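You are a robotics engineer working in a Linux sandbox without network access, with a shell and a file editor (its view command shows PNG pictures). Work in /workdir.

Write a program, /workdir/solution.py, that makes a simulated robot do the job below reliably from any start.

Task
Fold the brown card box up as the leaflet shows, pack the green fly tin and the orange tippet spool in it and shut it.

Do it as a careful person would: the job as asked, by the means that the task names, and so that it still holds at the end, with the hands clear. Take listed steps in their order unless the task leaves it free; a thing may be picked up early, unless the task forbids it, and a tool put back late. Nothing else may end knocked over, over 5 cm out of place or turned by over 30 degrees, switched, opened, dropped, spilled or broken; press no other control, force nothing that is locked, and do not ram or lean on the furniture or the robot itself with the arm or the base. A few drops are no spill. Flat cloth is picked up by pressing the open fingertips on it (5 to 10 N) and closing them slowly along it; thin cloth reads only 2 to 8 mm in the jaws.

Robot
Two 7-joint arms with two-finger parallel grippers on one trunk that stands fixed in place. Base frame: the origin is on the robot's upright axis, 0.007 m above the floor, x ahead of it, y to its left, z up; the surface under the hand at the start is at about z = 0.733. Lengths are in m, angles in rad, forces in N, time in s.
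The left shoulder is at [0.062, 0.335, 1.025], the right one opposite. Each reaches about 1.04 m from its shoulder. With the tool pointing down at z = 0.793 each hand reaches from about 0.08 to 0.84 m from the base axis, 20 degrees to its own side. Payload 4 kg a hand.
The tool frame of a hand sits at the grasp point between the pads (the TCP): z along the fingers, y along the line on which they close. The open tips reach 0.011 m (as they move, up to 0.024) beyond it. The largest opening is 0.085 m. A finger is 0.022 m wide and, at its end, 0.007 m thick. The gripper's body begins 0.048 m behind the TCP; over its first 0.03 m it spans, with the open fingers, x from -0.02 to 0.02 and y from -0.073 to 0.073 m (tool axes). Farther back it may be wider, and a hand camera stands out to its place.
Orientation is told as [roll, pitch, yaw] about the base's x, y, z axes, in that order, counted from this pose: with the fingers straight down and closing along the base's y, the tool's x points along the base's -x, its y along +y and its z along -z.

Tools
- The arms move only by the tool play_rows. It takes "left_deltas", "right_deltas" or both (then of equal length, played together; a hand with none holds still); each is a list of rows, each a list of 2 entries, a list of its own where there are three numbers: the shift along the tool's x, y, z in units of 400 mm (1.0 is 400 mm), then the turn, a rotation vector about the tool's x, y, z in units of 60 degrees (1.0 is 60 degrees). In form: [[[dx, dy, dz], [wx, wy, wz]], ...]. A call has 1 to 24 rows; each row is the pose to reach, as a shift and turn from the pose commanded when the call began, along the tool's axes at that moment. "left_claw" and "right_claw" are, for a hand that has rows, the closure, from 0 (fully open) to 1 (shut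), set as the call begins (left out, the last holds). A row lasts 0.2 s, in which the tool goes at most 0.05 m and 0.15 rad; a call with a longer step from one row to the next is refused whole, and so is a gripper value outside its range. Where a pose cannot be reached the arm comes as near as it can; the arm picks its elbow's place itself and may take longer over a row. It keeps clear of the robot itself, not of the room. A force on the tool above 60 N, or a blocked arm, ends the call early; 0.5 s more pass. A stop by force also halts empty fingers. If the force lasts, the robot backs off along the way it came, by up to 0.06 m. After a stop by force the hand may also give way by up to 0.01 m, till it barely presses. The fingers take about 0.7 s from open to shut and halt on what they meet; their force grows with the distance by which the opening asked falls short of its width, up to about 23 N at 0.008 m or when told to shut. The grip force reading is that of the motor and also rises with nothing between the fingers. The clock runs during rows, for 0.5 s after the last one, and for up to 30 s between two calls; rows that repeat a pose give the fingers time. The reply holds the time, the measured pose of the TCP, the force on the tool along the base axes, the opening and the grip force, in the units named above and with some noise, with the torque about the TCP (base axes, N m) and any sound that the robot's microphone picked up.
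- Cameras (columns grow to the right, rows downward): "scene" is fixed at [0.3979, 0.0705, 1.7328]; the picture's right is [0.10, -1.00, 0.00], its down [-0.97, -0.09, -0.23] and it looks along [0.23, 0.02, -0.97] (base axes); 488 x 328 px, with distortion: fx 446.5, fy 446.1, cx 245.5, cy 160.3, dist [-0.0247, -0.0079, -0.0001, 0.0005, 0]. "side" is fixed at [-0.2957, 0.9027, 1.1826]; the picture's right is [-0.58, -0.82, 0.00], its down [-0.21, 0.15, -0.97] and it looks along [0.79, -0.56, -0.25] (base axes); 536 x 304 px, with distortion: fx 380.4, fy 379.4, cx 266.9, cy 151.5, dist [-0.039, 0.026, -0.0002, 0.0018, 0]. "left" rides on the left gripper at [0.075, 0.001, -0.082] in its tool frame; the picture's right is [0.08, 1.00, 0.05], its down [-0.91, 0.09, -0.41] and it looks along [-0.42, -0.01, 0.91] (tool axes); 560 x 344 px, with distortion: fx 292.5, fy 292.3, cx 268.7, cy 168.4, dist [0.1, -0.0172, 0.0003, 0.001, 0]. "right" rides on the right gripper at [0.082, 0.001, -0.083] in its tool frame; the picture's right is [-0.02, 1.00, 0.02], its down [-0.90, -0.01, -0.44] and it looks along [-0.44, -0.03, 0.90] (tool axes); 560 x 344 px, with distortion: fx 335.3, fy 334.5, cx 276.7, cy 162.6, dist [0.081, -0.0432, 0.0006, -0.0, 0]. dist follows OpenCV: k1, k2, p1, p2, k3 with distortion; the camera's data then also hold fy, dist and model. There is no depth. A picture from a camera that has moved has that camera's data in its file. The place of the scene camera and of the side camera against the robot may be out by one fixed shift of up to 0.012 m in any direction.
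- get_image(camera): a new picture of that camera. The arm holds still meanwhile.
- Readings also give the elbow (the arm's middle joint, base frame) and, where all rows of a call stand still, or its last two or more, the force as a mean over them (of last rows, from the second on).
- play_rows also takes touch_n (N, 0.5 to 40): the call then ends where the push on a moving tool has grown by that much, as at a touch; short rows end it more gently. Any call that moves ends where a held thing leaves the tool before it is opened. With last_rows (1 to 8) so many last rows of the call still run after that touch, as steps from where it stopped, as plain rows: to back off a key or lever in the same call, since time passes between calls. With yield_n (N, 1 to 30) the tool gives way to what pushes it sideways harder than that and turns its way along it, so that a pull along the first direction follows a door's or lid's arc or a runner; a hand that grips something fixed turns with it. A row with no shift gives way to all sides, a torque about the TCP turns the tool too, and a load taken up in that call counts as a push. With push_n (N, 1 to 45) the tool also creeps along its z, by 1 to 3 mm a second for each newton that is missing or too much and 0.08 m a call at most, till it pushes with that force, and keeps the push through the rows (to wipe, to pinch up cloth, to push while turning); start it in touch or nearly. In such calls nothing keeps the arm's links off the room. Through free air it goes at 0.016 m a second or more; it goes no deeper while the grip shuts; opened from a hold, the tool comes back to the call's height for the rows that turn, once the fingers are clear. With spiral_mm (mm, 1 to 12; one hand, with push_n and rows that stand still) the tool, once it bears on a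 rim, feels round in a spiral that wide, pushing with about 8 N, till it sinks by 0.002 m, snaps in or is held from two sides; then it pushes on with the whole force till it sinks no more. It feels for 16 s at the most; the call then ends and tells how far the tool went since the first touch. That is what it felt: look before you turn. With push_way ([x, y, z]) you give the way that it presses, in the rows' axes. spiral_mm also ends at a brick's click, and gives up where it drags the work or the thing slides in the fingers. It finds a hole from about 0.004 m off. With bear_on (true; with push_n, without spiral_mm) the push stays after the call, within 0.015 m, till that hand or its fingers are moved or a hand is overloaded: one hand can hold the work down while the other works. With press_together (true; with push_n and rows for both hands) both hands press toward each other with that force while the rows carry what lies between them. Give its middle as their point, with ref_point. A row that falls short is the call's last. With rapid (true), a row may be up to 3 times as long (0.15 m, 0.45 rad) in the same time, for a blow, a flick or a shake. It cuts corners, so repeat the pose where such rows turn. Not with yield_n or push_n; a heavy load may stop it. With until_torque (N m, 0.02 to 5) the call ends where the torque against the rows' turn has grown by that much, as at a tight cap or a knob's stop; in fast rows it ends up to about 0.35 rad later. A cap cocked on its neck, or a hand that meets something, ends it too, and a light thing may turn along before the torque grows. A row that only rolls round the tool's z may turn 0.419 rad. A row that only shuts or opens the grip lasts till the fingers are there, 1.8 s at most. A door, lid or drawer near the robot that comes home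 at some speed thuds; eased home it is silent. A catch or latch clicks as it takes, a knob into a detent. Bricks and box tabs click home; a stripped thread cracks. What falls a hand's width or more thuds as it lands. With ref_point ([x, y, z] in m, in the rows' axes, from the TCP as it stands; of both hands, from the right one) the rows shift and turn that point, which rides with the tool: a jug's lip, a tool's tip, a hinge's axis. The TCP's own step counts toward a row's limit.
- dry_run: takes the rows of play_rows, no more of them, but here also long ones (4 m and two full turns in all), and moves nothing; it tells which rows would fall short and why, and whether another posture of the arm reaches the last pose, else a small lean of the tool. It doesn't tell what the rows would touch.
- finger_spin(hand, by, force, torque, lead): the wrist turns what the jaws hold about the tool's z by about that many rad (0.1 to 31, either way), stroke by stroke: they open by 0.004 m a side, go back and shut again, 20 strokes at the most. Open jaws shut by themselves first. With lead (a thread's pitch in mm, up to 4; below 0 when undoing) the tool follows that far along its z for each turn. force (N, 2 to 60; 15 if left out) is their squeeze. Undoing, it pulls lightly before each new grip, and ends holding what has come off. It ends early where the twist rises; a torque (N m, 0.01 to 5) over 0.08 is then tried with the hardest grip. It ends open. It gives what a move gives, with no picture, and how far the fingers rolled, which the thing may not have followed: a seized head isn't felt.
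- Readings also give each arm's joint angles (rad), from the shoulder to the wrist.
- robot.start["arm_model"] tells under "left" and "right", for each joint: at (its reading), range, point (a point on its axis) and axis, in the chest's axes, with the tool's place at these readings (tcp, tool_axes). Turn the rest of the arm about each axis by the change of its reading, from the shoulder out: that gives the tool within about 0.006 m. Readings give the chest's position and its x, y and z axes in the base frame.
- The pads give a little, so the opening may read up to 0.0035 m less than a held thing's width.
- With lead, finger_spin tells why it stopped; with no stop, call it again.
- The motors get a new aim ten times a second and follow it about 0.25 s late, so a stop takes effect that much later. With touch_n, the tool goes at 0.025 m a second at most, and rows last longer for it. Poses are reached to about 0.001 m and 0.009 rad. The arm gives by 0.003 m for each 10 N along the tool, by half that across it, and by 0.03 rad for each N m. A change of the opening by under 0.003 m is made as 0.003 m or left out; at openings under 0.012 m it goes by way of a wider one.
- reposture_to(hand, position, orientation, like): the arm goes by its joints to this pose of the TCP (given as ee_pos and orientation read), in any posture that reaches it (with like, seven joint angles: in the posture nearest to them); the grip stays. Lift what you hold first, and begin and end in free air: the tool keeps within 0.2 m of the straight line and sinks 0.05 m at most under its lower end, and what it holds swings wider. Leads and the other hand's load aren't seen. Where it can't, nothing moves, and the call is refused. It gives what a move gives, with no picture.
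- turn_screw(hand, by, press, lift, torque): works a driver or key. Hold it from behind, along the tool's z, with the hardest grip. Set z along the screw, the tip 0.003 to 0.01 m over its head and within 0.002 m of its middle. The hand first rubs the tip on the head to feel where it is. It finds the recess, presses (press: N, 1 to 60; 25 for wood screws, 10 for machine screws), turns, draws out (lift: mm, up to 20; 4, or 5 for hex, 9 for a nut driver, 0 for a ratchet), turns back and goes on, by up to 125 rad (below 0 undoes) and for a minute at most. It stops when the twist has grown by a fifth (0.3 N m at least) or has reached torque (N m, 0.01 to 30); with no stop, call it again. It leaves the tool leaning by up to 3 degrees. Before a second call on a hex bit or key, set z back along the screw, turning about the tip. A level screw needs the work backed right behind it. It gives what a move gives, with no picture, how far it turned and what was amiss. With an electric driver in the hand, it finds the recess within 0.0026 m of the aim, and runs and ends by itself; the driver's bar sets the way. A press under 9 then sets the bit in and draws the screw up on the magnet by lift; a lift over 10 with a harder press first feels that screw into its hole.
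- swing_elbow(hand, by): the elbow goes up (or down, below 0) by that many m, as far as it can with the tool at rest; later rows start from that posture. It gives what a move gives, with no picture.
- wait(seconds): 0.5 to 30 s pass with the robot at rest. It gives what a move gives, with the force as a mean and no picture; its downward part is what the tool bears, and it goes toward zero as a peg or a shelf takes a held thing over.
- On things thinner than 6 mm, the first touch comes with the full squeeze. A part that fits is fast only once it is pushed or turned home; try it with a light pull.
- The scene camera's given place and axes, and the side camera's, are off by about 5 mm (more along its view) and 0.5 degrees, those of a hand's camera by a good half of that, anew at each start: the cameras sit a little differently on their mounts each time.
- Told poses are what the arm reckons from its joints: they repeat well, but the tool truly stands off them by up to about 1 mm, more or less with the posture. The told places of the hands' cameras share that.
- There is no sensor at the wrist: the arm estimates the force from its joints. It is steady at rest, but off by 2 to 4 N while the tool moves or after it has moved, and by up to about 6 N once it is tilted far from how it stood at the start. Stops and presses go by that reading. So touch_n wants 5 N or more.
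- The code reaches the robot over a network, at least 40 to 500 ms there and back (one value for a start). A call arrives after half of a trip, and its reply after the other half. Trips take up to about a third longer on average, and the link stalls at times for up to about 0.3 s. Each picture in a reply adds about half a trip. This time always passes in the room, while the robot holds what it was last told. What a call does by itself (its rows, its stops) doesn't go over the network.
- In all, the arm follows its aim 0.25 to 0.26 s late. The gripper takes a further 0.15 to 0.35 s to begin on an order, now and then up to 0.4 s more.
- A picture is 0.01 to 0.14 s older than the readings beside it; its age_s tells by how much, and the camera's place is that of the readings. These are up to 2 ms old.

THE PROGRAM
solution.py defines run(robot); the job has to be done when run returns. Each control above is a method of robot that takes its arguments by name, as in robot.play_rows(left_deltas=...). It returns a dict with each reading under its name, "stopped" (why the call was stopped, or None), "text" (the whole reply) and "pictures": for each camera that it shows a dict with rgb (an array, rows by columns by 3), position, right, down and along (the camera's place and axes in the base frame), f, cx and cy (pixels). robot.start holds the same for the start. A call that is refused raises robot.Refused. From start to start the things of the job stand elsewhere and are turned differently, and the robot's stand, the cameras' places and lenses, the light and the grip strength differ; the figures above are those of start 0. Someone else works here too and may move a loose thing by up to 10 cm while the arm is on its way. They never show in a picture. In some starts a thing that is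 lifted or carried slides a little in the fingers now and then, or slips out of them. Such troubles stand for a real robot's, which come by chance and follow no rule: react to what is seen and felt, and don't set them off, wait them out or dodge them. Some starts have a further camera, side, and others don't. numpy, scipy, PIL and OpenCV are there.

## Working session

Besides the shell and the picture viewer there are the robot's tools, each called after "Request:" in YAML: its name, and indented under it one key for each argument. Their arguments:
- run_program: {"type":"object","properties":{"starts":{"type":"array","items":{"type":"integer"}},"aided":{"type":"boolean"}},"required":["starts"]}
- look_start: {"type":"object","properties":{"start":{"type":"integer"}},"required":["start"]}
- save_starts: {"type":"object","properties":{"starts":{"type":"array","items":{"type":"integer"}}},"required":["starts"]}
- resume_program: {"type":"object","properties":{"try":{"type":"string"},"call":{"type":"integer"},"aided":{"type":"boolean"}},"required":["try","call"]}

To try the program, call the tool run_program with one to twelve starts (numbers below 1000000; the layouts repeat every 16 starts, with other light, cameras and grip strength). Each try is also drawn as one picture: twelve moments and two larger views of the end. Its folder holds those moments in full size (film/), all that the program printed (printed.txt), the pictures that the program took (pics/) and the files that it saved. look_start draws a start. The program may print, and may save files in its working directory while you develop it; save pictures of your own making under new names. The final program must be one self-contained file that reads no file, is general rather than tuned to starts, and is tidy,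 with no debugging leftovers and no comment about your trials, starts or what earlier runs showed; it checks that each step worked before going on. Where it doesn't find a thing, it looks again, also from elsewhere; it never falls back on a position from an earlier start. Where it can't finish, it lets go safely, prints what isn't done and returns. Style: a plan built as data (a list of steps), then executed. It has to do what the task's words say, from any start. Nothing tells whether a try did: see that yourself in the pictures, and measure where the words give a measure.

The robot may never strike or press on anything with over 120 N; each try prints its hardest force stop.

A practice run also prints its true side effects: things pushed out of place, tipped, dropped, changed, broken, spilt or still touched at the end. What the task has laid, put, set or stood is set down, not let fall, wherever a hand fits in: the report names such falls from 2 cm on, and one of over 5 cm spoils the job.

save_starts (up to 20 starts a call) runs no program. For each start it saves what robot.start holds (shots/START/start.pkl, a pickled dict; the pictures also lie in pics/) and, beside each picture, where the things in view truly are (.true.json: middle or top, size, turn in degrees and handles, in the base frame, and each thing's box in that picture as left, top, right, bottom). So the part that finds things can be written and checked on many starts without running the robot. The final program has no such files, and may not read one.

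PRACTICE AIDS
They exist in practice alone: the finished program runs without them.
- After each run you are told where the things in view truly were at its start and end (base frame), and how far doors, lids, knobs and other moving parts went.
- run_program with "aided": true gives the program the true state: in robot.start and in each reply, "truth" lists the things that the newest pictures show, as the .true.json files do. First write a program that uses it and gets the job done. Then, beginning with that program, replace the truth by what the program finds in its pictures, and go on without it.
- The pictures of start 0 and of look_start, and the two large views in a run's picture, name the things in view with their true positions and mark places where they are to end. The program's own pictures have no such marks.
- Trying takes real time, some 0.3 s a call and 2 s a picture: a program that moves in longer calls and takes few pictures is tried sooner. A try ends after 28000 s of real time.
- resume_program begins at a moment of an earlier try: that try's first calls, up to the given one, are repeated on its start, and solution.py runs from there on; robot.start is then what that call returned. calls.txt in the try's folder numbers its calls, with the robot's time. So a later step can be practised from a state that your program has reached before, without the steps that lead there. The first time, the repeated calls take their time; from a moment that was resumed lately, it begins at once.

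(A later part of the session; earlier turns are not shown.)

Request:
run_program:
  starts: [89,90,91,93,94,96,97,98,99,100,101,108]

```text
start 89: the program ran to its end; ended at 600 s after 349 calls; force stops 0; side effects: none; picture: runs/087_start89/film.png
truly, at the start (base frame, m): brown card box middle [0.493, -0.05, 0.745], turned -166.0 degrees; green fly tin middle [0.67, 0.271, 0.751], turned 158.0 degrees; brown card box inside top [0.493, -0.052, 0.747], turned -166.0 degrees; orange tippet spool middle [0.591, -0.373, 0.752], turned -91.0 degrees; brown card box lid middle [0.535, -0.224, 0.745], turned to -0.0 degrees (shut 90.0, open 0.0); brown card box right lid wing middle [0.432, -0.252, 0.745], turned to 0.0 degrees (shut 90.0, open 0.0); brown card box lid flap middle [0.555, -0.303, 0.745], turned to -0.0 degrees (shut 90.0, open 0.0); brown card box back wall middle [0.515, -0.14, 0.745], turned to -0.0 degrees (shut 90.0, open 0.0); brown card box right back ear middle [0.399, -0.166, 0.745], turned to 0.0 degrees (shut 90.0, open 0.0); brown card box inner wall middle [0.457, 0.098, 0.745], turned to 0.0 degrees (shut 90.0, open 0.0); brown card box left lid wing middle [0.64, -0.201, 0.745], turned to 0.0 degrees (shut 90.0, open 0.0); brown card box wall top middle [0.464, 0.069, 0.745], turned to -0.0 degrees (shut 90.0, open 0.0); brown card box left front ear middle [0.587, 0.065, 0.745], turned to -0.0 degrees (shut 90.0, open 0.0); brown card box left back ear middle [0.63, -0.11, 0.745], turned to 0.0 degrees (shut 90.0, open 0.0); brown card box front wall middle [0.471, 0.039, 0.745], turned to -0.0 degrees (shut 90.0, open 0.0); brown card box right side middle [0.377, -0.079, 0.745], turned to -0.0 degrees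 (shut 90.0, open 0.0)
truly, at the end (base frame, m): brown card box middle [0.498, -0.023, 0.745], turned -179.0 degrees; green fly tin middle [0.543, -0.028, 0.754], turned -89.0 degrees; brown card box inside top [0.498, -0.025, 0.747], turned -179.0 degrees; orange tippet spool middle [0.472, -0.027, 0.755], turned -92.0 degrees; brown card box wall top middle [0.498, 0.038, 0.8], turned to 89.9 degrees (shut 90.0, open 0.0); brown card box lid flap middle [0.498, 0.029, 0.78], turned to 88.5 degrees (shut 90.0, open 0.0); brown card box front wall middle [0.498, 0.041, 0.773], turned to 89.5 degrees (shut 90.0, open 0.0); brown card box back wall middle [0.499, -0.088, 0.773], turned to 87.6 degrees (shut 90.0, open 0.0); brown card box inner wall middle [0.498, 0.034, 0.773], turned to 89.4 degrees (shut 90.0, open 0.0); brown card box right front ear middle [0.435, 0.037, 0.773], turned to 89.6 degrees (shut 90.0, open 0.0); brown card box left front ear middle [0.56, 0.039, 0.773], turned to 89.6 degrees (shut 90.0, open 0.0); brown card box left back ear middle [0.561, -0.083, 0.773], turned to 89.5 degrees (shut 90.0, open 0.0); brown card box lid middle [0.498, -0.03, 0.802], turned to 91.2 degrees (shut 90.0, open 0.0); brown card box right back ear middle [0.437, -0.085, 0.773], turned to 89.5 degrees (shut 90.0, open 0.0); brown card box left lid wing middle [0.584, -0.026, 0.782], turned to 93.8 degrees (shut 90.0, open 0.0); brown card box right lid wing middle [0.412, -0.028, 0.782], turned to 91.0 degrees (shut 90.0, open 0.0)
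truly, parts that move: brown card box lid turns from 90 (shut) to 0 (open) degrees: -0 at the start, -0.1 to 91.2 on the way, 91.2 at the end; brown card box right lid wing turns from 90 (shut) to 0 (open) degrees: 0 at the start, 0 to 161.9 on the way, 91 at the end; brown card box lid flap turns from 90 (shut) to 0 (open) degrees: -0 at the start, -0 to 114.8 on the way, 88.5 at the end; brown card box back wall turns from 90 (shut) to 0 (open) degrees: -0 at the start, -0 to 90.5 on the way, 87.6 at the end; brown card box right back ear turns from 90 (shut) to 0 (open) degrees: 0 at the start, -37.9 to 150.7 on the way, 89.5 at the end; brown card box inner wall turns from 90 (shut) to 0 (open) degrees: 0 at the start, 0 to 109 on the way, 89.4 at the end; brown card box left lid wing turns from 90 (shut) to 0 (open) degrees: 0 at the start, 0 to 162.8 on the way, 93.8 at the end; brown card box wall top turns from 90 (shut) to 0 (open) degrees: -0 at the start, -0.1 to 97.3 on the way, 89.9 at the end
The box is folded, packed and shut.

start 90: the program ran to its end; ended at 601 s after 349 calls; force stops 0; side effects: none; picture: runs/087_start90/film.png
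truly, at the start (base frame, m): brown card box middle [0.519, 0.074, 0.735], turned 176.0 degrees; green fly tin middle [0.593, 0.405, 0.741], turned -45.0 degrees; brown card box inside top [0.519, 0.072, 0.736], turned 176.0 degrees; orange tippet spool middle [0.659, -0.314, 0.741], turned -74.0 degrees; brown card box inner wall middle [0.53, 0.227, 0.735], turned to -0.0 degrees (shut 90.0, open 0.0); brown card box right lid wing middle [0.399, -0.099, 0.735], turned to 0.0 degrees (shut 90.0, open 0.0); brown card box wall top middle [0.528, 0.197, 0.735], turned to -0.0 degrees (shut 90.0, open 0.0); brown card box lid middle [0.506, -0.104, 0.735], turned to -0.0 degrees (shut 90.0, open 0.0); brown card box front wall middle [0.525, 0.166, 0.735], turned to -0.0 degrees (shut 90.0, open 0.0); brown card box lid flap middle [0.5, -0.185, 0.735], turned to -0.0 degrees (shut 90.0, open 0.0); brown card box right front ear middle [0.407, 0.173, 0.735], turned to -0.0 degrees (shut 90.0, open 0.0); brown card box right back ear middle [0.394, -0.007, 0.735], turned to 0.0 degrees (shut 90.0, open 0.0); brown card box back wall middle [0.512, -0.017, 0.735], turned to -0.0 degrees (shut 90.0, open 0.0); brown card box left lid wing middle [0.613, -0.114, 0.735], turned to 0.0 degrees (shut 90.0, open 0.0); brown card box left front ear middle [0.644, 0.156, 0.735], turned to -0.0 degrees (shut 90.0, open 0.0); brown card box right side middle [0.4, 0.083, 0.735], turned to -0.0 degrees (shut 90.0, open 0.0)
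truly, at the end (base frame, m): brown card box middle [0.504, 0.059, 0.735], turned -170.0 degrees; green fly tin middle [0.549, 0.064, 0.744], turned -79.0 degrees; brown card box inside top [0.504, 0.058, 0.736], turned -170.0 degrees; orange tippet spool middle [0.478, 0.052, 0.744], turned -74.0 degrees; brown card box wall top middle [0.493, 0.119, 0.79], turned to 94.0 degrees (shut 90.0, open 0.0); brown card box front wall middle [0.493, 0.123, 0.762], turned to 89.5 degrees (shut 90.0, open 0.0); brown card box lid flap middle [0.495, 0.111, 0.768], turned to 88.2 degrees (shut 90.0, open 0.0); brown card box back wall middle [0.515, -0.005, 0.762], turned to 87.7 degrees (shut 90.0, open 0.0); brown card box inner wall middle [0.494, 0.116, 0.762], turned to 85.3 degrees (shut 90.0, open 0.0); brown card box right front ear middle [0.432, 0.109, 0.762], turned to 89.6 degrees (shut 90.0, open 0.0); brown card box left front ear middle [0.555, 0.13, 0.762], turned to 89.6 degrees (shut 90.0, open 0.0); brown card box right back ear middle [0.453, -0.011, 0.762], turned to 89.5 degrees (shut 90.0, open 0.0); brown card box lid middle [0.505, 0.052, 0.791], turned to 91.5 degrees (shut 90.0, open 0.0); brown card box left back ear middle [0.575, 0.01, 0.762], turned to 89.5 degrees (shut 90.0, open 0.0); brown card box right lid wing middle [0.42, 0.041, 0.771], turned to 93.2 degrees (shut 90.0, open 0.0); brown card box left lid wing middle [0.589, 0.07, 0.771], turned to 93.5 degrees (shut 90.0, open 0.0)
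truly, parts that move: brown card box inner wall turns from 90 (shut) to 0 (open) degrees: -0 at the start, -0 to 109.1 on the way, 85.3 at the end; brown card box right lid wing turns from 90 (shut) to 0 (open) degrees: 0 at the start, 0 to 161.5 on the way, 93.2 at the end; brown card box wall top turns from 90 (shut) to 0 (open) degrees: -0 at the start, -1.5 to 97.1 on the way, 94 at the end; brown card box lid turns from 90 (shut) to 0 (open) degrees: -0 at the start, -0.2 to 91.5 on the way, 91.5 at the end; brown card box front wall turns from 90 (shut) to 0 (open) degrees: -0 at the start, -0 to 90.5 on the way, 89.5 at the end; brown card box lid flap turns from 90 (shut) to 0 (open) degrees: -0 at the start, -0 to 112.1 on the way, 88.2 at the end; brown card box right front ear turns from 90 (shut) to 0 (open) degrees: -0 at the start, -27.9 to 150.8 on the way, 89.6 at the end; brown card box right back ear turns from 90 (shut) to 0 (open) degrees: 0 at the start, -27.9 to 150.7 on the way, 89.5 at the end
The box is folded, packed and shut.

start 91: the program ran to its end; ended at 611 s after 351 calls; force stops 0; side effects: none; picture: runs/087_start91/film.png
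truly, at the start (base frame, m): brown card box middle [0.584, 0.055, 0.741], turned 164.0 degrees; green fly tin middle [0.674, 0.374, 0.748], turned 170.0 degrees; brown card box inside top [0.584, 0.054, 0.743], turned 164.0 degrees; orange tippet spool middle [0.676, -0.225, 0.748], turned -125.0 degrees; brown card box right lid wing middle [0.432, -0.09, 0.741], turned to 0.0 degrees (shut 90.0, open 0.0); brown card box right front ear middle [0.495, 0.175, 0.741], turned to -0.0 degrees (shut 90.0, open 0.0); brown card box lid flap middle [0.513, -0.195, 0.741], turned to -0.0 degrees (shut 90.0, open 0.0); brown card box lid middle [0.535, -0.116, 0.741], turned to -0.0 degrees (shut 90.0, open 0.0); brown card box right back ear middle [0.445, 0.001, 0.741], turned to 0.0 degrees (shut 90.0, open 0.0); brown card box inner wall middle [0.626, 0.202, 0.741], turned to -0.0 degrees (shut 90.0, open 0.0); brown card box wall top middle [0.618, 0.173, 0.741], turned to -0.0 degrees (shut 90.0, open 0.0); brown card box back wall middle [0.559, -0.033, 0.741], turned to -0.0 degrees (shut 90.0, open 0.0); brown card box right side middle [0.47, 0.088, 0.741], turned to -0.0 degrees (shut 90.0, open 0.0); brown card box front wall middle [0.61, 0.143, 0.741], turned to -0.0 degrees (shut 90.0, open 0.0); brown card box left lid wing middle [0.638, -0.148, 0.741], turned to 0.0 degrees (shut 90.0, open 0.0); brown card box left back ear middle [0.674, -0.064, 0.741], turned to 0.0 degrees (shut 90.0, open 0.0)
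truly, at the end (base frame, m): brown card box middle [0.558, 0.094, 0.741], turned 176.0 degrees; green fly tin middle [0.603, 0.087, 0.751], turned -93.0 degrees; brown card box inside top [0.558, 0.092, 0.743], turned 176.0 degrees; orange tippet spool middle [0.53, 0.094, 0.751], turned -125.0 degrees; brown card box wall top middle [0.562, 0.154, 0.796], turned to 91.4 degrees (shut 90.0, open 0.0); brown card box front wall middle [0.562, 0.158, 0.769], turned to 89.5 degrees (shut 90.0, open 0.0); brown card box back wall middle [0.553, 0.028, 0.769], turned to 87.7 degrees (shut 90.0, open 0.0); brown card box lid flap middle [0.562, 0.146, 0.775], turned to 88.1 degrees (shut 90.0, open 0.0); brown card box inner wall middle [0.562, 0.151, 0.769], turned to 87.9 degrees (shut 90.0, open 0.0); brown card box right front ear middle [0.5, 0.159, 0.769], turned to 89.6 degrees (shut 90.0, open 0.0); brown card box left back ear middle [0.616, 0.028, 0.769], turned to 89.5 degrees (shut 90.0, open 0.0); brown card box left front ear middle [0.624, 0.15, 0.769], turned to 89.6 degrees (shut 90.0, open 0.0); brown card box right back ear middle [0.491, 0.037, 0.769], turned to 89.5 degrees (shut 90.0, open 0.0); brown card box lid middle [0.557, 0.086, 0.797], turned to 91.6 degrees (shut 90.0, open 0.0); brown card box left lid wing middle [0.643, 0.084, 0.777], turned to 94.0 degrees (shut 90.0, open 0.0); brown card box right lid wing middle [0.471, 0.096, 0.777], turned to 91.3 degrees (shut 90.0, open 0.0)
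truly, parts that move: brown card box right lid wing turns from 90 (shut) to 0 (open) degrees: 0 at the start, 0 to 156.9 on the way, 91.3 at the end; brown card box right front ear turns from 90 (shut) to 0 (open) degrees: -0 at the start, -13.2 to 151.2 on the way, 89.6 at the end; brown card box lid flap turns from 90 (shut) to 0 (open) degrees: -0 at the start, -0 to 111.3 on the way, 88.1 at the end; brown card box lid turns from 90 (shut) to 0 (open) degrees: -0 at the start, -0.1 to 91.6 on the way, 91.6 at the end; brown card box right back ear turns from 90 (shut) to 0 (open) degrees: 0 at the start, -13.2 to 151.4 on the way, 89.5 at the end; brown card box inner wall turns from 90 (shut) to 0 (open) degrees: -0 at the start, -0.3 to 108.9 on the way, 87.9 at the end; brown card box wall top turns from 90 (shut) to 0 (open) degrees: -0 at the start, -0.1 to 97.2 on the way, 91.4 at the end; brown card box back wall turns from 90 (shut) to 0 (open) degrees: -0 at the start, -0 to 90.5 on the way, 87.7 at the end
The box is folded, packed and shut.

start 93: the program ran to its end; ended at 683 s after 363 calls; force stops 0; side effects: none; picture: runs/087_start93/film.png
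truly, at the start (base frame, m): brown card box middle [0.564, 0.126, 0.751], turned 158.0 degrees; green fly tin middle [0.681, 0.352, 0.757], turned 47.0 degrees; brown card box inside top [0.564, 0.125, 0.752], turned 158.0 degrees; orange tippet spool middle [0.593, -0.298, 0.757], turned -87.0 degrees; brown card box lid flap middle [0.467, -0.115, 0.751], turned to 0.0 degrees (shut 90.0, open 0.0); brown card box lid middle [0.498, -0.039, 0.751], turned to -0.0 degrees (shut 90.0, open 0.0); brown card box right lid wing middle [0.397, -0.002, 0.751], turned to 0.0 degrees (shut 90.0, open 0.0); brown card box left lid wing middle [0.596, -0.082, 0.751], turned to 0.0 degrees (shut 90.0, open 0.0); brown card box back wall middle [0.53, 0.041, 0.751], turned to -0.0 degrees (shut 90.0, open 0.0); brown card box right back ear middle [0.42, 0.087, 0.751], turned to 0.0 degrees (shut 90.0, open 0.0); brown card box left back ear middle [0.641, -0.002, 0.751], turned to 0.0 degrees (shut 90.0, open 0.0); brown card box right side middle [0.454, 0.171, 0.751], turned to -0.0 degrees (shut 90.0, open 0.0); brown card box left side middle [0.675, 0.081, 0.751], turned to -0.0 degrees (shut 90.0, open 0.0)
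truly, at the end (base frame, m): brown card box middle [0.545, 0.111, 0.751], turned 174.0 degrees; green fly tin middle [0.589, 0.101, 0.76], turned 85.0 degrees; brown card box inside top [0.545, 0.109, 0.752], turned 174.0 degrees; orange tippet spool middle [0.518, 0.11, 0.76], turned -88.0 degrees; brown card box wall top middle [0.551, 0.171, 0.806], turned to 94.0 degrees (shut 90.0, open 0.0); brown card box lid flap middle [0.55, 0.163, 0.785], turned to 88.4 degrees (shut 90.0, open 0.0); brown card box front wall middle [0.551, 0.175, 0.778], turned to 89.5 degrees (shut 90.0, open 0.0); brown card box back wall middle [0.539, 0.046, 0.778], turned to 87.6 degrees (shut 90.0, open 0.0); brown card box inner wall middle [0.55, 0.168, 0.778], turned to 85.2 degrees (shut 90.0, open 0.0); brown card box left front ear middle [0.613, 0.165, 0.778], turned to 89.6 degrees (shut 90.0, open 0.0); brown card box right front ear middle [0.489, 0.177, 0.778], turned to 89.6 degrees (shut 90.0, open 0.0); brown card box left back ear middle [0.601, 0.044, 0.778], turned to 89.5 degrees (shut 90.0, open 0.0); brown card box lid middle [0.544, 0.104, 0.807], turned to 91.2 degrees (shut 90.0, open 0.0); brown card box right back ear middle [0.477, 0.056, 0.778], turned to 89.5 degrees (shut 90.0, open 0.0); brown card box left lid wing middle [0.63, 0.099, 0.787], turned to 93.2 degrees (shut 90.0, open 0.0); brown card box right lid wing middle [0.459, 0.115, 0.787], turned to 92.5 degrees (shut 90.0, open 0.0)
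truly, parts that move: brown card box lid flap turns from 90 (shut) to 0 (open) degrees: 0 at the start, 0 to 115.7 on the way, 88.4 at the end; brown card box lid turns from 90 (shut) to 0 (open) degrees: -0 at the start, -0.1 to 91.2 on the way, 91.2 at the end; brown card box right lid wing turns from 90 (shut) to 0 (open) degrees: 0 at the start, 0 to 161.7 on the way, 92.5 at the end; brown card box left lid wing turns from 90 (shut) to 0 (open) degrees: 0 at the start, 0 to 163.1 on the way, 93.2 at the end; brown card box back wall turns from 90 (shut) to 0 (open) degrees: -0 at the start, -0.1 to 90.5 on the way, 87.6 at the end; brown card box right back ear turns from 90 (shut) to 0 (open) degrees: 0 at the start, -25.3 to 150.5 on the way, 89.5 at the end; brown card box left back ear turns from 90 (shut) to 0 (open) degrees: 0 at the start, -27.9 to 149.5 on the way, 89.5 at the end; brown card box right side turns from 90 (shut) to 0 (open) degrees: -0 at the start, -0 to 145.4 on the way, 89.9 at the end
The box is folded, packed and shut.

start 94: the program ran to its end; ended at 587 s after 348 calls; force stops 0; side effects: none; picture: runs/087_start94/film.png
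truly, at the start (base frame, m): brown card box middle [0.576, 0.211, 0.739], turned -164.0 degrees; green fly tin middle [0.634, 0.478, 0.746], turned 69.0 degrees; brown card box inside top [0.576, 0.21, 0.741], turned -164.0 degrees; orange tippet spool middle [0.693, -0.18, 0.746], turned -50.0 degrees; brown card box inner wall middle [0.533, 0.358, 0.739], turned to 0.0 degrees (shut 90.0, open 0.0); brown card box wall top middle [0.541, 0.329, 0.739], turned to -0.0 degrees (shut 90.0, open 0.0); brown card box front wall middle [0.55, 0.3, 0.739], turned to -0.0 degrees (shut 90.0, open 0.0); brown card box right front ear middle [0.436, 0.265, 0.739], turned to -0.0 degrees (shut 90.0, open 0.0); brown card box left front ear middle [0.665, 0.331, 0.739], turned to -0.0 degrees (shut 90.0, open 0.0); brown card box right side middle [0.461, 0.178, 0.739], turned to -0.0 degrees (shut 90.0, open 0.0); orange t-shirt middle [0.71, -0.509, 0.765], its own corners (two of the hem, then the upper outer ends) [[0.649, -0.388, 0.74], [0.705, -0.609, 0.739], [0.801, -0.492, 0.741], [0.743, -0.427, 0.739]], the middle of its top edge [0.79, -0.524, 0.751], 18% lying open; brown card box left side middle [0.69, 0.245, 0.739], turned to -0.0 degrees (shut 90.0, open 0.0); brown card box back wall middle [0.601, 0.123, 0.739], turned to -0.0 degrees (shut 90.0, open 0.0); brown card box right back ear middle [0.486, 0.092, 0.739], turned to 0.0 degrees (shut 90.0, open 0.0); brown card box left back ear middle [0.715, 0.158, 0.739], turned to 0.0 degrees (shut 90.0, open 0.0); folded blue t-shirt middle [0.726, -0.779, 0.768], turned -84.0 degrees
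truly, at the end (base frame, m): brown card box middle [0.523, 0.089, 0.739], turned -177.0 degrees; green fly tin middle [0.57, 0.089, 0.749], turned 95.0 degrees; brown card box inside top [0.523, 0.088, 0.741], turned -177.0 degrees; orange tippet spool middle [0.497, 0.086, 0.749], turned -50.0 degrees; brown card box wall top middle [0.519, 0.15, 0.794], turned to 94.0 degrees (shut 90.0, open 0.0); brown card box front wall middle [0.519, 0.154, 0.767], turned to 89.5 degrees (shut 90.0, open 0.0); brown card box lid flap middle [0.52, 0.142, 0.772], turned to 87.8 degrees (shut 90.0, open 0.0); brown card box inner wall middle [0.519, 0.146, 0.767], turned to 85.2 degrees (shut 90.0, open 0.0); brown card box back wall middle [0.526, 0.024, 0.767], turned to 87.7 degrees (shut 90.0, open 0.0); brown card box right front ear middle [0.457, 0.147, 0.767], turned to 89.6 degrees (shut 90.0, open 0.0); brown card box left front ear middle [0.581, 0.154, 0.767], turned to 89.6 degrees (shut 90.0, open 0.0); brown card box left back ear middle [0.588, 0.032, 0.767], turned to 89.5 degrees (shut 90.0, open 0.0); brown card box lid middle [0.523, 0.082, 0.795], turned to 91.9 degrees (shut 90.0, open 0.0); brown card box right back ear middle [0.464, 0.025, 0.767], turned to 89.5 degrees (shut 90.0, open 0.0); brown card box left lid wing middle [0.608, 0.09, 0.775], turned to 95.8 degrees (shut 90.0, open 0.0); brown card box right lid wing middle [0.437, 0.08, 0.775], turned to 92.0 degrees (shut 90.0, open 0.0)
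truly, parts that move: brown card box inner wall turns from 90 (shut) to 0 (open) degrees: 0 at the start, 0 to 109.1 on the way, 85.2 at the end; brown card box wall top turns from 90 (shut) to 0 (open) degrees: -0 at the start, -0.2 to 97.2 on the way, 94 at the end; brown card box front wall turns from 90 (shut) to 0 (open) degrees: -0 at the start, -0 to 90.5 on the way, 89.5 at the end; brown card box right front ear turns from 90 (shut) to 0 (open) degrees: -0 at the start, -27.9 to 151.6 on the way, 89.6 at the end; brown card box left front ear turns from 90 (shut) to 0 (open) degrees: -0 at the start, -26.9 to 151.1 on the way, 89.6 at the end; brown card box right side turns from 90 (shut) to 0 (open) degrees: -0 at the start, -0 to 146.8 on the way, 89.9 at the end; brown card box left side turns from 90 (shut) to 0 (open) degrees: -0 at the start, -0 to 146 on the way, 89.9 at the end; brown card box back wall turns from 90 (shut) to 0 (open) degrees: -0 at the start, -0 to 90.5 on the way, 87.7 at the end
The box is folded, packed and shut.

start 96: the program ran to its end; ended at 763 s after 370 calls; force stops 0; side effects: none; picture: runs/087_start96/film.png
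truly, at the start (base frame, m): brown card box middle [0.609, 0.14, 0.734], turned -155.0 degrees; green fly tin middle [0.65, 0.462, 0.741], turned 33.0 degrees; brown card box inside top [0.61, 0.138, 0.736], turned -155.0 degrees; orange tippet spool middle [0.711, -0.156, 0.741], turned -63.0 degrees; brown card box inner wall middle [0.543, 0.278, 0.734], turned to -0.0 degrees (shut 90.0, open 0.0); brown card box wall top middle [0.556, 0.25, 0.734], turned to -0.0 degrees (shut 90.0, open 0.0); brown card box front wall middle [0.569, 0.222, 0.734], turned to -0.0 degrees (shut 90.0, open 0.0); brown card box left front ear middle [0.678, 0.272, 0.734], turned to -0.0 degrees (shut 90.0, open 0.0); brown card box right front ear middle [0.463, 0.17, 0.734], turned to -0.0 degrees (shut 90.0, open 0.0); brown card box left side middle [0.717, 0.191, 0.734], turned to -0.0 degrees (shut 90.0, open 0.0); brown card box right side middle [0.501, 0.088, 0.734], turned to -0.0 degrees (shut 90.0, open 0.0); brown card box back wall middle [0.648, 0.057, 0.734], turned to -0.0 degrees (shut 90.0, open 0.0); brown card box left back ear middle [0.755, 0.109, 0.734], turned to 0.0 degrees (shut 90.0, open 0.0)
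truly, at the end (base frame, m): brown card box middle [0.588, -0.007, 0.734], turned -177.0 degrees; green fly tin middle [0.636, -0.009, 0.744], turned 94.0 degrees; brown card box inside top [0.588, -0.008, 0.736], turned -177.0 degrees; orange tippet spool middle [0.562, -0.01, 0.744], turned -63.0 degrees; brown card box wall top middle [0.585, 0.054, 0.789], turned to 89.6 degrees (shut 90.0, open 0.0); brown card box front wall middle [0.585, 0.058, 0.762], turned to 89.5 degrees (shut 90.0, open 0.0); brown card box lid flap middle [0.585, 0.046, 0.767], turned to 88.1 degrees (shut 90.0, open 0.0); brown card box back wall middle [0.592, -0.072, 0.762], turned to 87.7 degrees (shut 90.0, open 0.0); brown card box inner wall middle [0.585, 0.05, 0.762], turned to 89.6 degrees (shut 90.0, open 0.0); brown card box left front ear middle [0.647, 0.058, 0.762], turned to 89.6 degrees (shut 90.0, open 0.0); brown card box right front ear middle [0.523, 0.051, 0.762], turned to 89.6 degrees (shut 90.0, open 0.0); brown card box left back ear middle [0.654, -0.064, 0.762], turned to 89.5 degrees (shut 90.0, open 0.0); brown card box right back ear middle [0.53, -0.071, 0.762], turned to 89.5 degrees (shut 90.0, open 0.0); brown card box lid middle [0.589, -0.014, 0.79], turned to 91.6 degrees (shut 90.0, open 0.0); brown card box left lid wing middle [0.674, -0.006, 0.77], turned to 94.6 degrees (shut 90.0, open 0.0); brown card box right lid wing middle [0.504, -0.015, 0.77], turned to 95.7 degrees (shut 90.0, open 0.0)
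truly, parts that move: brown card box inner wall turns from 90 (shut) to 0 (open) degrees: -0 at the start, -0 to 109.1 on the way, 89.6 at the end; brown card box wall top turns from 90 (shut) to 0 (open) degrees: -0 at the start, -1.3 to 97 on the way, 89.6 at the end; brown card box front wall turns from 90 (shut) to 0 (open) degrees: -0 at the start, -0 to 90.5 on the way, 89.5 at the end; brown card box left front ear turns from 90 (shut) to 0 (open) degrees: -0 at the start, -27.9 to 151.9 on the way, 89.6 at the end; brown card box right front ear turns from 90 (shut) to 0 (open) degrees: -0 at the start, -24.8 to 151 on the way, 89.6 at the end; brown card box left side turns from 90 (shut) to 0 (open) degrees: -0 at the start, -0 to 146.8 on the way, 89.8 at the end; brown card box right side turns from 90 (shut) to 0 (open) degrees: -0 at the start, -0 to 145.2 on the way, 89.8 at the end; brown card box back wall turns from 90 (shut) to 0 (open) degrees: -0 at the start, -0 to 90.5 on the way, 87.7 at the end
The box is folded, packed and shut.

start 97: the program ran to its end; ended at 718 s after 394 calls; force stops 0; side effects: none; picture: runs/087_start97/film.png
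truly, at the start (base frame, m): brown card box middle [0.538, 0.149, 0.746], turned 5.0 degrees; green fly tin middle [0.669, 0.453, 0.753], turned -81.0 degrees; brown card box inside top [0.538, 0.15, 0.747], turned 5.0 degrees; orange tippet spool middle [0.671, -0.252, 0.752], turned -86.0 degrees; brown card box lid middle [0.524, 0.326, 0.746], turned to -0.0 degrees (shut 90.0, open 0.0); brown card box right lid wing middle [0.63, 0.338, 0.746], turned to 0.0 degrees (shut 90.0, open 0.0); brown card box lid flap middle [0.517, 0.408, 0.746], turned to -0.0 degrees (shut 90.0, open 0.0); brown card box back wall middle [0.53, 0.24, 0.746], turned to -0.0 degrees (shut 90.0, open 0.0); brown card box right back ear middle [0.649, 0.248, 0.746], turned to 0.0 degrees (shut 90.0, open 0.0); brown card box left lid wing middle [0.416, 0.321, 0.746], turned to 0.0 degrees (shut 90.0, open 0.0); brown card box left back ear middle [0.412, 0.229, 0.746], turned to 0.0 degrees (shut 90.0, open 0.0); brown card box right side middle [0.657, 0.158, 0.746], turned to -0.0 degrees (shut 90.0, open 0.0); brown card box left side middle [0.419, 0.139, 0.746], turned to -0.0 degrees (shut 90.0, open 0.0); brown card box inner wall middle [0.55, -0.004, 0.746], turned to 0.0 degrees (shut 90.0, open 0.0); brown card box left front ear middle [0.426, 0.049, 0.746], turned to -0.0 degrees (shut 90.0, open 0.0); brown card box wall top middle [0.548, 0.026, 0.746], turned to -0.0 degrees (shut 90.0, open 0.0)
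truly, at the end (base frame, m): brown card box middle [0.544, 0.018, 0.746], turned 2.0 degrees; green fly tin middle [0.592, 0.025, 0.756], turned -89.0 degrees; brown card box inside top [0.544, 0.02, 0.747], turned 2.0 degrees; orange tippet spool middle [0.517, 0.025, 0.755], turned -85.0 degrees; brown card box wall top middle [0.546, -0.043, 0.801], turned to 89.9 degrees (shut 90.0, open 0.0); brown card box lid flap middle [0.546, -0.034, 0.781], turned to 88.5 degrees (shut 90.0, open 0.0); brown card box front wall middle [0.546, -0.046, 0.774], turned to 89.5 degrees (shut 90.0, open 0.0); brown card box back wall middle [0.542, 0.084, 0.774], turned to 87.6 degrees (shut 90.0, open 0.0); brown card box inner wall middle [0.546, -0.039, 0.774], turned to 89.3 degrees (shut 90.0, open 0.0); brown card box left front ear middle [0.484, -0.044, 0.774], turned to 89.6 degrees (shut 90.0, open 0.0); brown card box right front ear middle [0.608, -0.041, 0.774], turned to 89.6 degrees (shut 90.0, open 0.0); brown card box right back ear middle [0.605, 0.081, 0.774], turned to 89.5 degrees (shut 90.0, open 0.0); brown card box lid middle [0.544, 0.026, 0.802], turned to 91.1 degrees (shut 90.0, open 0.0); brown card box left back ear middle [0.48, 0.077, 0.774], turned to 89.5 degrees (shut 90.0, open 0.0); brown card box right lid wing middle [0.629, 0.025, 0.782], turned to 95.1 degrees (shut 90.0, open 0.0); brown card box left lid wing middle [0.459, 0.02, 0.782], turned to 95.5 degrees (shut 90.0, open 0.0)
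truly, parts that move: brown card box lid turns from 90 (shut) to 0 (open) degrees: -0 at the start, -0.1 to 91.1 on the way, 91.1 at the end; brown card box right lid wing turns from 90 (shut) to 0 (open) degrees: 0 at the start, 0 to 160.1 on the way, 95.1 at the end; brown card box lid flap turns from 90 (shut) to 0 (open) degrees: -0 at the start, -0 to 115.1 on the way, 88.5 at the end; brown card box back wall turns from 90 (shut) to 0 (open) degrees: -0 at the start, -0 to 90.5 on the way, 87.6 at the end; brown card box right back ear turns from 90 (shut) to 0 (open) degrees: 0 at the start, -27.9 to 150.3 on the way, 89.5 at the end; brown card box left lid wing turns from 90 (shut) to 0 (open) degrees: 0 at the start, 0 to 167.9 on the way, 95.5 at the end; brown card box left back ear turns from 90 (shut) to 0 (open) degrees: 0 at the start, -31.7 to 153.1 on the way, 89.5 at the end; brown card box right side turns from 90 (shut) to 0 (open) degrees: -0 at the start, -0 to 146.7 on the way, 89.8 at the end
The box is folded, packed and shut.

start 98: the program ran to its end; ended at 597 s after 353 calls; force stops 0; side effects: none; picture: runs/087_start98/film.png
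truly, at the start (base frame, m): brown card box middle [0.537, 0.127, 0.742], turned 147.0 degrees; green fly tin middle [0.634, 0.462, 0.749], turned -20.0 degrees; brown card box inside top [0.536, 0.126, 0.744], turned 147.0 degrees; orange tippet spool middle [0.595, -0.199, 0.749], turned -118.0 degrees; brown card box left lid wing middle [0.529, -0.083, 0.742], turned to 0.0 degrees (shut 90.0, open 0.0); brown card box left back ear middle [0.588, -0.013, 0.742], turned to 0.0 degrees (shut 90.0, open 0.0); brown card box lid flap middle [0.396, -0.091, 0.742], turned to -0.0 degrees (shut 90.0, open 0.0); brown card box lid middle [0.441, -0.023, 0.742], turned to -0.0 degrees (shut 90.0, open 0.0); brown card box right front ear middle [0.486, 0.267, 0.742], turned to -0.0 degrees (shut 90.0, open 0.0); brown card box back wall middle [0.488, 0.05, 0.742], turned to -0.0 degrees (shut 90.0, open 0.0); brown card box inner wall middle [0.62, 0.256, 0.742], turned to -0.0 degrees (shut 90.0, open 0.0); brown card box wall top middle [0.604, 0.23, 0.742], turned to -0.0 degrees (shut 90.0, open 0.0); brown card box front wall middle [0.587, 0.204, 0.742], turned to -0.0 degrees (shut 90.0, open 0.0); brown card box left side middle [0.637, 0.062, 0.742], turned to -0.0 degrees (shut 90.0, open 0.0); brown card box right side middle [0.437, 0.192, 0.742], turned to -0.0 degrees (shut 90.0, open 0.0); brown card box right lid wing middle [0.349, 0.033, 0.742], turned to 0.0 degrees (shut 90.0, open 0.0)
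truly, at the end (base frame, m): brown card box middle [0.483, 0.149, 0.742], turned 179.0 degrees; green fly tin middle [0.528, 0.144, 0.752], turned -90.0 degrees; brown card box inside top [0.483, 0.148, 0.744], turned 179.0 degrees; orange tippet spool middle [0.455, 0.145, 0.752], turned -118.0 degrees; brown card box wall top middle [0.484, 0.21, 0.797], turned to 94.0 degrees (shut 90.0, open 0.0); brown card box front wall middle [0.484, 0.214, 0.77], turned to 89.5 degrees (shut 90.0, open 0.0); brown card box lid flap middle [0.484, 0.202, 0.775], turned to 87.9 degrees (shut 90.0, open 0.0); brown card box back wall middle [0.483, 0.084, 0.77], turned to 87.7 degrees (shut 90.0, open 0.0); brown card box inner wall middle [0.484, 0.207, 0.77], turned to 85.2 degrees (shut 90.0, open 0.0); brown card box right front ear middle [0.422, 0.211, 0.77], turned to 89.6 degrees (shut 90.0, open 0.0); brown card box left front ear middle [0.546, 0.21, 0.77], turned to 89.6 degrees (shut 90.0, open 0.0); brown card box right back ear middle [0.42, 0.089, 0.77], turned to 89.5 degrees (shut 90.0, open 0.0); brown card box left back ear middle [0.545, 0.088, 0.77], turned to 89.5 degrees (shut 90.0, open 0.0); brown card box lid middle [0.483, 0.142, 0.798], turned to 91.8 degrees (shut 90.0, open 0.0); brown card box left lid wing middle [0.569, 0.144, 0.778], turned to 94.8 degrees (shut 90.0, open 0.0); brown card box right lid wing middle [0.397, 0.147, 0.778], turned to 92.0 degrees (shut 90.0, open 0.0)
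truly, parts that move: brown card box left lid wing turns from 90 (shut) to 0 (open) degrees: 0 at the start, 0 to 163.4 on the way, 94.8 at the end; brown card box left back ear turns from 90 (shut) to 0 (open) degrees: 0 at the start, -35.3 to 149.8 on the way, 89.5 at the end; brown card box lid flap turns from 90 (shut) to 0 (open) degrees: -0 at the start, -0 to 113.6 on the way, 87.9 at the end; brown card box lid turns from 90 (shut) to 0 (open) degrees: -0 at the start, -0.1 to 91.8 on the way, 91.8 at the end; brown card box right front ear turns from 90 (shut) to 0 (open) degrees: -0 at the start, -27.9 to 153.2 on the way, 89.6 at the end; brown card box back wall turns from 90 (shut) to 0 (open) degrees: -0 at the start, -0 to 90.5 on the way, 87.7 at the end; brown card box inner wall turns from 90 (shut) to 0 (open) degrees: -0 at the start, -0 to 109.1 on the way, 85.2 at the end; brown card box wall top turns from 90 (shut) to 0 (open) degrees: -0 at the start, -1.7 to 97.2 on the way, 94 at the end
The box is folded, packed and shut.

start 99: the program ran to its end; ended at 831 s after 398 calls; force stops 0; side effects: none; picture: runs/087_start99/film.png
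truly, at the start (base frame, m): brown card box middle [0.632, -0.01, 0.738], turned 174.0 degrees; green fly tin middle [0.731, 0.26, 0.744], turned 143.0 degrees; brown card box inside top [0.632, -0.011, 0.74], turned 174.0 degrees; orange tippet spool middle [0.691, -0.388, 0.745], turned -111.0 degrees; brown card box right lid wing middle [0.507, -0.179, 0.738], turned to 0.0 degrees (shut 90.0, open 0.0); brown card box lid flap middle [0.605, -0.268, 0.738], turned to -0.0 degrees (shut 90.0, open 0.0); brown card box lid middle [0.614, -0.187, 0.738], turned to -0.0 degrees (shut 90.0, open 0.0); brown card box right back ear middle [0.504, -0.087, 0.738], turned to 0.0 degrees (shut 90.0, open 0.0); brown card box back wall middle [0.623, -0.101, 0.738], turned to -0.0 degrees (shut 90.0, open 0.0); brown card box right front ear middle [0.523, 0.092, 0.738], turned to -0.0 degrees (shut 90.0, open 0.0); brown card box inner wall middle [0.648, 0.143, 0.738], turned to -0.0 degrees (shut 90.0, open 0.0); brown card box wall top middle [0.645, 0.112, 0.738], turned to -0.0 degrees (shut 90.0, open 0.0); brown card box right side middle [0.514, 0.003, 0.738], turned to -0.0 degrees (shut 90.0, open 0.0); brown card box left lid wing middle [0.72, -0.201, 0.738], turned to 0.0 degrees (shut 90.0, open 0.0); brown card box front wall middle [0.642, 0.082, 0.738], turned to -0.0 degrees (shut 90.0, open 0.0); brown card box left back ear middle [0.741, -0.112, 0.738], turned to 0.0 degrees (shut 90.0, open 0.0)
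truly, at the end (base frame, m): brown card box middle [0.588, -0.001, 0.738], turned 178.0 degrees; green fly tin middle [0.633, -0.006, 0.747], turned 89.0 degrees; brown card box inside top [0.588, -0.002, 0.74], turned 178.0 degrees; orange tippet spool middle [0.56, -0.004, 0.748], turned -111.0 degrees; brown card box wall top middle [0.589, 0.06, 0.793], turned to 91.9 degrees (shut 90.0, open 0.0); brown card box front wall middle [0.59, 0.064, 0.766], turned to 89.5 degrees (shut 90.0, open 0.0); brown card box lid flap middle [0.589, 0.052, 0.771], turned to 87.9 degrees (shut 90.0, open 0.0); brown card box back wall middle [0.586, -0.066, 0.766], turned to 87.7 degrees (shut 90.0, open 0.0); brown card box inner wall middle [0.589, 0.057, 0.766], turned to 87.4 degrees (shut 90.0, open 0.0); brown card box left front ear middle [0.652, 0.058, 0.766], turned to 89.6 degrees (shut 90.0, open 0.0); brown card box right front ear middle [0.527, 0.062, 0.766], turned to 89.6 degrees (shut 90.0, open 0.0); brown card box left back ear middle [0.648, -0.063, 0.766], turned to 89.5 degrees (shut 90.0, open 0.0); brown card box right back ear middle [0.523, -0.06, 0.766], turned to 89.5 degrees (shut 90.0, open 0.0); brown card box lid middle [0.587, -0.008, 0.794], turned to 91.8 degrees (shut 90.0, open 0.0); brown card box right lid wing middle [0.502, -0.002, 0.774], turned to 94.9 degrees (shut 90.0, open 0.0); brown card box left lid wing middle [0.673, -0.007, 0.774], turned to 93.2 degrees (shut 90.0, open 0.0)
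truly, parts that move: brown card box right lid wing turns from 90 (shut) to 0 (open) degrees: 0 at the start, 0 to 164.5 on the way, 94.9 at the end; brown card box lid flap turns from 90 (shut) to 0 (open) degrees: -0 at the start, -0 to 115.2 on the way, 87.9 at the end; brown card box lid turns from 90 (shut) to 0 (open) degrees: -0 at the start, -0.1 to 91.8 on the way, 91.8 at the end; brown card box right back ear turns from 90 (shut) to 0 (open) degrees: 0 at the start, -22.4 to 150.8 on the way, 89.5 at the end; brown card box back wall turns from 90 (shut) to 0 (open) degrees: -0 at the start, -0 to 90.5 on the way, 87.7 at the end; brown card box right front ear turns from 90 (shut) to 0 (open) degrees: -0 at the start, -22.5 to 150.5 on the way, 89.6 at the end; brown card box inner wall turns from 90 (shut) to 0 (open) degrees: -0 at the start, -0 to 109.2 on the way, 87.4 at the end; brown card box wall top turns from 90 (shut) to 0 (open) degrees: -0 at the start, -1.2 to 97.2 on the way, 91.9 at the end
The box is folded, packed and shut.

start 100: the program ran to its end; ended at 665 s after 349 calls; force stops 0; side effects: none; picture: runs/087_start100/film.png
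truly, at the start (base frame, m): brown card box middle [0.522, 0.113, 0.74], turned 176.0 degrees; green fly tin middle [0.516, 0.496, 0.747], turned -11.0 degrees; brown card box inside top [0.522, 0.111, 0.742], turned 176.0 degrees; orange tippet spool middle [0.675, -0.141, 0.746], turned -40.0 degrees; brown card box inner wall middle [0.532, 0.266, 0.74], turned to -0.0 degrees (shut 90.0, open 0.0); orange t-shirt middle [0.751, -0.497, 0.766], its own corners (two of the hem, then the upper outer ends) [[0.674, -0.386, 0.741], [0.761, -0.597, 0.74], [0.839, -0.468, 0.742], [0.773, -0.411, 0.74]], the middle of its top edge [0.833, -0.501, 0.752], 18% lying open; brown card box wall top middle [0.53, 0.235, 0.74], turned to -0.0 degrees (shut 90.0, open 0.0); brown card box right front ear middle [0.409, 0.211, 0.74], turned to -0.0 degrees (shut 90.0, open 0.0); brown card box front wall middle [0.528, 0.205, 0.74], turned to -0.0 degrees (shut 90.0, open 0.0); brown card box left front ear middle [0.647, 0.195, 0.74], turned to -0.0 degrees (shut 90.0, open 0.0); brown card box right side middle [0.403, 0.121, 0.74], turned to -0.0 degrees (shut 90.0, open 0.0)
truly, at the end (base frame, m): brown card box middle [0.499, 0.139, 0.74], turned -177.0 degrees; green fly tin middle [0.543, 0.139, 0.75], turned -87.0 degrees; brown card box inside top [0.499, 0.138, 0.742], turned -177.0 degrees; orange tippet spool middle [0.47, 0.135, 0.749], turned -41.0 degrees; brown card box wall top middle [0.496, 0.2, 0.795], turned to 94.0 degrees (shut 90.0, open 0.0); brown card box lid flap middle [0.496, 0.192, 0.776], turned to 88.8 degrees (shut 90.0, open 0.0); brown card box front wall middle [0.496, 0.204, 0.768], turned to 89.5 degrees (shut 90.0, open 0.0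); brown card box back wall middle [0.502, 0.074, 0.768], turned to 87.6 degrees (shut 90.0, open 0.0); brown card box inner wall middle [0.496, 0.197, 0.768], turned to 85.3 degrees (shut 90.0, open 0.0); brown card box right front ear middle [0.434, 0.197, 0.768], turned to 89.6 degrees (shut 90.0, open 0.0); brown card box lid middle [0.499, 0.132, 0.797], turned to 90.8 degrees (shut 90.0, open 0.0); brown card box left front ear middle [0.558, 0.203, 0.768], turned to 89.6 degrees (shut 90.0, open 0.0); brown card box right back ear middle [0.44, 0.076, 0.768], turned to 89.5 degrees (shut 90.0, open 0.0); brown card box left back ear middle [0.564, 0.082, 0.768], turned to 89.5 degrees (shut 90.0, open 0.0); brown card box left lid wing middle [0.584, 0.14, 0.777], turned to 94.7 degrees (shut 90.0, open 0.0); brown card box right lid wing middle [0.413, 0.132, 0.777], turned to 91.8 degrees (shut 90.0, open 0.0)
truly, parts that move: brown card box inner wall turns from 90 (shut) to 0 (open) degrees: -0 at the start, -0 to 109.1 on the way, 85.3 at the end; brown card box wall top turns from 90 (shut) to 0 (open) degrees: -0 at the start, -1.8 to 97.1 on the way, 94 at the end; brown card box right front ear turns from 90 (shut) to 0 (open) degrees: -0 at the start, -26.9 to 152.3 on the way, 89.6 at the end; brown card box front wall turns from 90 (shut) to 0 (open) degrees: -0 at the start, -0 to 90.9 on the way, 89.5 at the end; brown card box left front ear turns from 90 (shut) to 0 (open) degrees: -0 at the start, -27.9 to 150.4 on the way, 89.6 at the end; brown card box right side turns from 90 (shut) to 0 (open) degrees: -0 at the start, -0 to 145.9 on the way, 89.8 at the end; brown card box lid turns from 90 (shut) to 0 (open) degrees: -0 at the start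, -0.1 to 90.8 on the way, 90.8 at the end; brown card box lid flap turns from 90 (shut) to 0 (open) degrees: -0 at the start, -0 to 114.7 on the way, 88.8 at the end
The box is folded, packed and shut.

start 101: the program ran to its end; ended at 599 s after 349 calls; force stops 0; side effects: none; picture: runs/087_start101/film.png
truly, at the start (base frame, m): brown card box middle [0.547, -0.087, 0.748], turned 157.0 degrees; green fly tin middle [0.64, 0.277, 0.754], turned 83.0 degrees; brown card box inside top [0.547, -0.089, 0.749], turned 157.0 degrees; orange tippet spool middle [0.57, -0.399, 0.754], turned -111.0 degrees; brown card box lid middle [0.479, -0.252, 0.748], turned to -0.0 degrees (shut 90.0, open 0.0); brown card box back wall middle [0.512, -0.172, 0.748], turned to -0.0 degrees (shut 90.0, open 0.0); brown card box lid flap middle [0.447, -0.327, 0.748], turned to -0.0 degrees (shut 90.0, open 0.0); brown card box left lid wing middle [0.576, -0.296, 0.748], turned to 0.0 degrees (shut 90.0, open 0.0); brown card box right lid wing middle [0.379, -0.213, 0.748], turned to 0.0 degrees (shut 90.0, open 0.0); brown card box left back ear middle [0.622, -0.216, 0.748], turned to 0.0 degrees (shut 90.0, open 0.0); brown card box right back ear middle [0.403, -0.124, 0.748], turned to 0.0 degrees (shut 90.0, open 0.0); brown card box right front ear middle [0.472, 0.042, 0.748], turned to -0.0 degrees (shut 90.0, open 0.0); brown card box inner wall middle [0.607, 0.054, 0.748], turned to -0.0 degrees (shut 90.0, open 0.0); brown card box wall top middle [0.595, 0.026, 0.748], turned to -0.0 degrees (shut 90.0, open 0.0); brown card box front wall middle [0.583, -0.002, 0.748], turned to -0.0 degrees (shut 90.0, open 0.0); brown card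 box left side middle [0.657, -0.133, 0.748], turned to -0.0 degrees (shut 90.0, open 0.0)
truly, at the end (base frame, m): brown card box middle [0.506, 0.04, 0.748], turned -180.0 degrees; green fly tin middle [0.551, 0.035, 0.757], turned 91.0 degrees; brown card box inside top [0.506, 0.038, 0.749], turned -180.0 degrees; orange tippet spool middle [0.479, 0.037, 0.757], turned -111.0 degrees; brown card box wall top middle [0.506, 0.101, 0.803], turned to 93.9 degrees (shut 90.0, open 0.0); brown card box front wall middle [0.506, 0.104, 0.776], turned to 89.5 degrees (shut 90.0, open 0.0); brown card box lid flap middle [0.506, 0.093, 0.781], turned to 88.1 degrees (shut 90.0, open 0.0); brown card box back wall middle [0.506, -0.025, 0.776], turned to 87.7 degrees (shut 90.0, open 0.0); brown card box inner wall middle [0.506, 0.097, 0.775], turned to 85.3 degrees (shut 90.0, open 0.0); brown card box right front ear middle [0.444, 0.101, 0.776], turned to 89.6 degrees (shut 90.0, open 0.0); brown card box left front ear middle [0.568, 0.101, 0.776], turned to 89.6 degrees (shut 90.0, open 0.0); brown card box right back ear middle [0.444, -0.021, 0.776], turned to 89.5 degrees (shut 90.0, open 0.0); brown card box lid middle [0.506, 0.033, 0.804], turned to 91.6 degrees (shut 90.0, open 0.0); brown card box left back ear middle [0.568, -0.021, 0.776], turned to 89.5 degrees (shut 90.0, open 0.0); brown card box right lid wing middle [0.42, 0.036, 0.784], turned to 93.4 degrees (shut 90.0, open 0.0); brown card box left lid wing middle [0.592, 0.036, 0.784], turned to 92.1 degrees (shut 90.0, open 0.0)
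truly, parts that move: brown card box lid turns from 90 (shut) to 0 (open) degrees: -0 at the start, -0.1 to 91.6 on the way, 91.6 at the end; brown card box back wall turns from 90 (shut) to 0 (open) degrees: -0 at the start, -0.1 to 90.5 on the way, 87.7 at the end; brown card box lid flap turns from 90 (shut) to 0 (open) degrees: -0 at the start, -0 to 114.4 on the way, 88.1 at the end; brown card box left lid wing turns from 90 (shut) to 0 (open) degrees: 0 at the start, 0 to 163.2 on the way, 92.1 at the end; brown card box right lid wing turns from 90 (shut) to 0 (open) degrees: 0 at the start, 0 to 161.7 on the way, 93.4 at the end; brown card box left back ear turns from 90 (shut) to 0 (open) degrees: 0 at the start, -27.9 to 149.4 on the way, 89.5 at the end; brown card box right back ear turns from 90 (shut) to 0 (open) degrees: 0 at the start, -33.4 to 150.5 on the way, 89.5 at the end; brown card box right front ear turns from 90 (shut) to 0 (open) degrees: -0 at the start, -33.5 to 151.7 on the way, 89.6 at the end
The box is folded, packed and shut.

start 108: the program ran to its end; ended at 767 s after 397 calls; force stops 0; side effects: none; picture: runs/087_start108/film.png
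truly, at the start (base frame, m): brown card box middle [0.487, 0.263, 0.744], turned 163.0 degrees; green fly tin middle [0.521, 0.589, 0.751], turned 91.0 degrees; brown card box inside top [0.487, 0.262, 0.745], turned 163.0 degrees; orange tippet spool middle [0.611, -0.15, 0.751], turned -93.0 degrees; brown card box inner wall middle [0.531, 0.41, 0.744], turned to 0.0 degrees (shut 90.0, open 0.0); brown card box wall top middle [0.522, 0.381, 0.744], turned to -0.0 degrees (shut 90.0, open 0.0); brown card box front wall middle [0.513, 0.351, 0.744], turned to -0.0 degrees (shut 90.0, open 0.0); brown card box lid flap middle [0.412, 0.014, 0.744], turned to -0.0 degrees (shut 90.0, open 0.0); brown card box right front ear middle [0.399, 0.384, 0.744], turned to -0.0 degrees (shut 90.0, open 0.0); brown card box lid middle [0.436, 0.093, 0.744], turned to -0.0 degrees (shut 90.0, open 0.0); brown card box right lid wing middle [0.332, 0.12, 0.744], turned to 0.0 degrees (shut 90.0, open 0.0); brown card box left front ear middle [0.627, 0.316, 0.744], turned to -0.0 degrees (shut 90.0, open 0.0); brown card box left lid wing middle [0.538, 0.059, 0.744], turned to 0.0 degrees (shut 90.0, open 0.0); brown card box back wall middle [0.461, 0.175, 0.744], turned to -0.0 degrees (shut 90.0, open 0.0); brown card box right back ear middle [0.347, 0.211, 0.744], turned to 0.0 degrees (shut 90.0, open 0.0); brown card box right side middle [0.373, 0.297, 0.744], turned to -0.0 degrees (shut 90.0, open 0.0)
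truly, at the end (base frame, m): brown card box middle [0.474, 0.201, 0.744], turned -179.0 degrees; green fly tin middle [0.521, 0.196, 0.754], turned 92.0 degrees; brown card box inside top [0.474, 0.199, 0.745], turned -179.0 degrees; orange tippet spool middle [0.447, 0.198, 0.754], turned -93.0 degrees; brown card box wall top middle [0.474, 0.262, 0.799], turned to 94.7 degrees (shut 90.0, open 0.0); brown card box front wall middle [0.474, 0.265, 0.772], turned to 89.5 degrees (shut 90.0, open 0.0); brown card box lid flap middle [0.474, 0.254, 0.777], turned to 87.9 degrees (shut 90.0, open 0.0); brown card box back wall middle [0.475, 0.136, 0.772], turned to 87.7 degrees (shut 90.0, open 0.0); brown card box inner wall middle [0.474, 0.258, 0.771], turned to 84.5 degrees (shut 90.0, open 0.0); brown card box right front ear middle [0.411, 0.261, 0.772], turned to 89.6 degrees (shut 90.0, open 0.0); brown card box left front ear middle [0.536, 0.262, 0.771], turned to 89.6 degrees (shut 90.0, open 0.0); brown card box right back ear middle [0.413, 0.139, 0.772], turned to 89.5 degrees (shut 90.0, open 0.0); brown card box left back ear middle [0.537, 0.141, 0.771], turned to 89.5 degrees (shut 90.0, open 0.0); brown card box lid middle [0.474, 0.194, 0.799], turned to 91.8 degrees (shut 90.0, open 0.0); brown card box right lid wing middle [0.39, 0.196, 0.779], turned to 97.6 degrees (shut 90.0, open 0.0); brown card box left lid wing middle [0.558, 0.198, 0.779], turned to 98.3 degrees (shut 90.0, open 0.0)
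truly, parts that move: brown card box inner wall turns from 90 (shut) to 0 (open) degrees: 0 at the start, 0 to 109.5 on the way, 84.5 at the end; brown card box wall top turns from 90 (shut) to 0 (open) degrees: -0 at the start, -3.5 to 97.1 on the way, 94.7 at the end; brown card box front wall turns from 90 (shut) to 0 (open) degrees: -0 at the start, -0 to 90.6 on the way, 89.5 at the end; brown card box lid flap turns from 90 (shut) to 0 (open) degrees: -0 at the start, -0 to 114.8 on the way, 87.9 at the end; brown card box right front ear turns from 90 (shut) to 0 (open) degrees: -0 at the start, -27.9 to 154.8 on the way, 89.6 at the end; brown card box lid turns from 90 (shut) to 0 (open) degrees: -0 at the start, -0.1 to 91.8 on the way, 91.8 at the end; brown card box right lid wing turns from 90 (shut) to 0 (open) degrees: 0 at the start, 0 to 166.1 on the way, 97.6 at the end; brown card box left front ear turns from 90 (shut) to 0 (open) degrees: -0 at the start, -28.1 to 150.1 on the way, 89.6 at the end
The box is folded, packed and shut.
```

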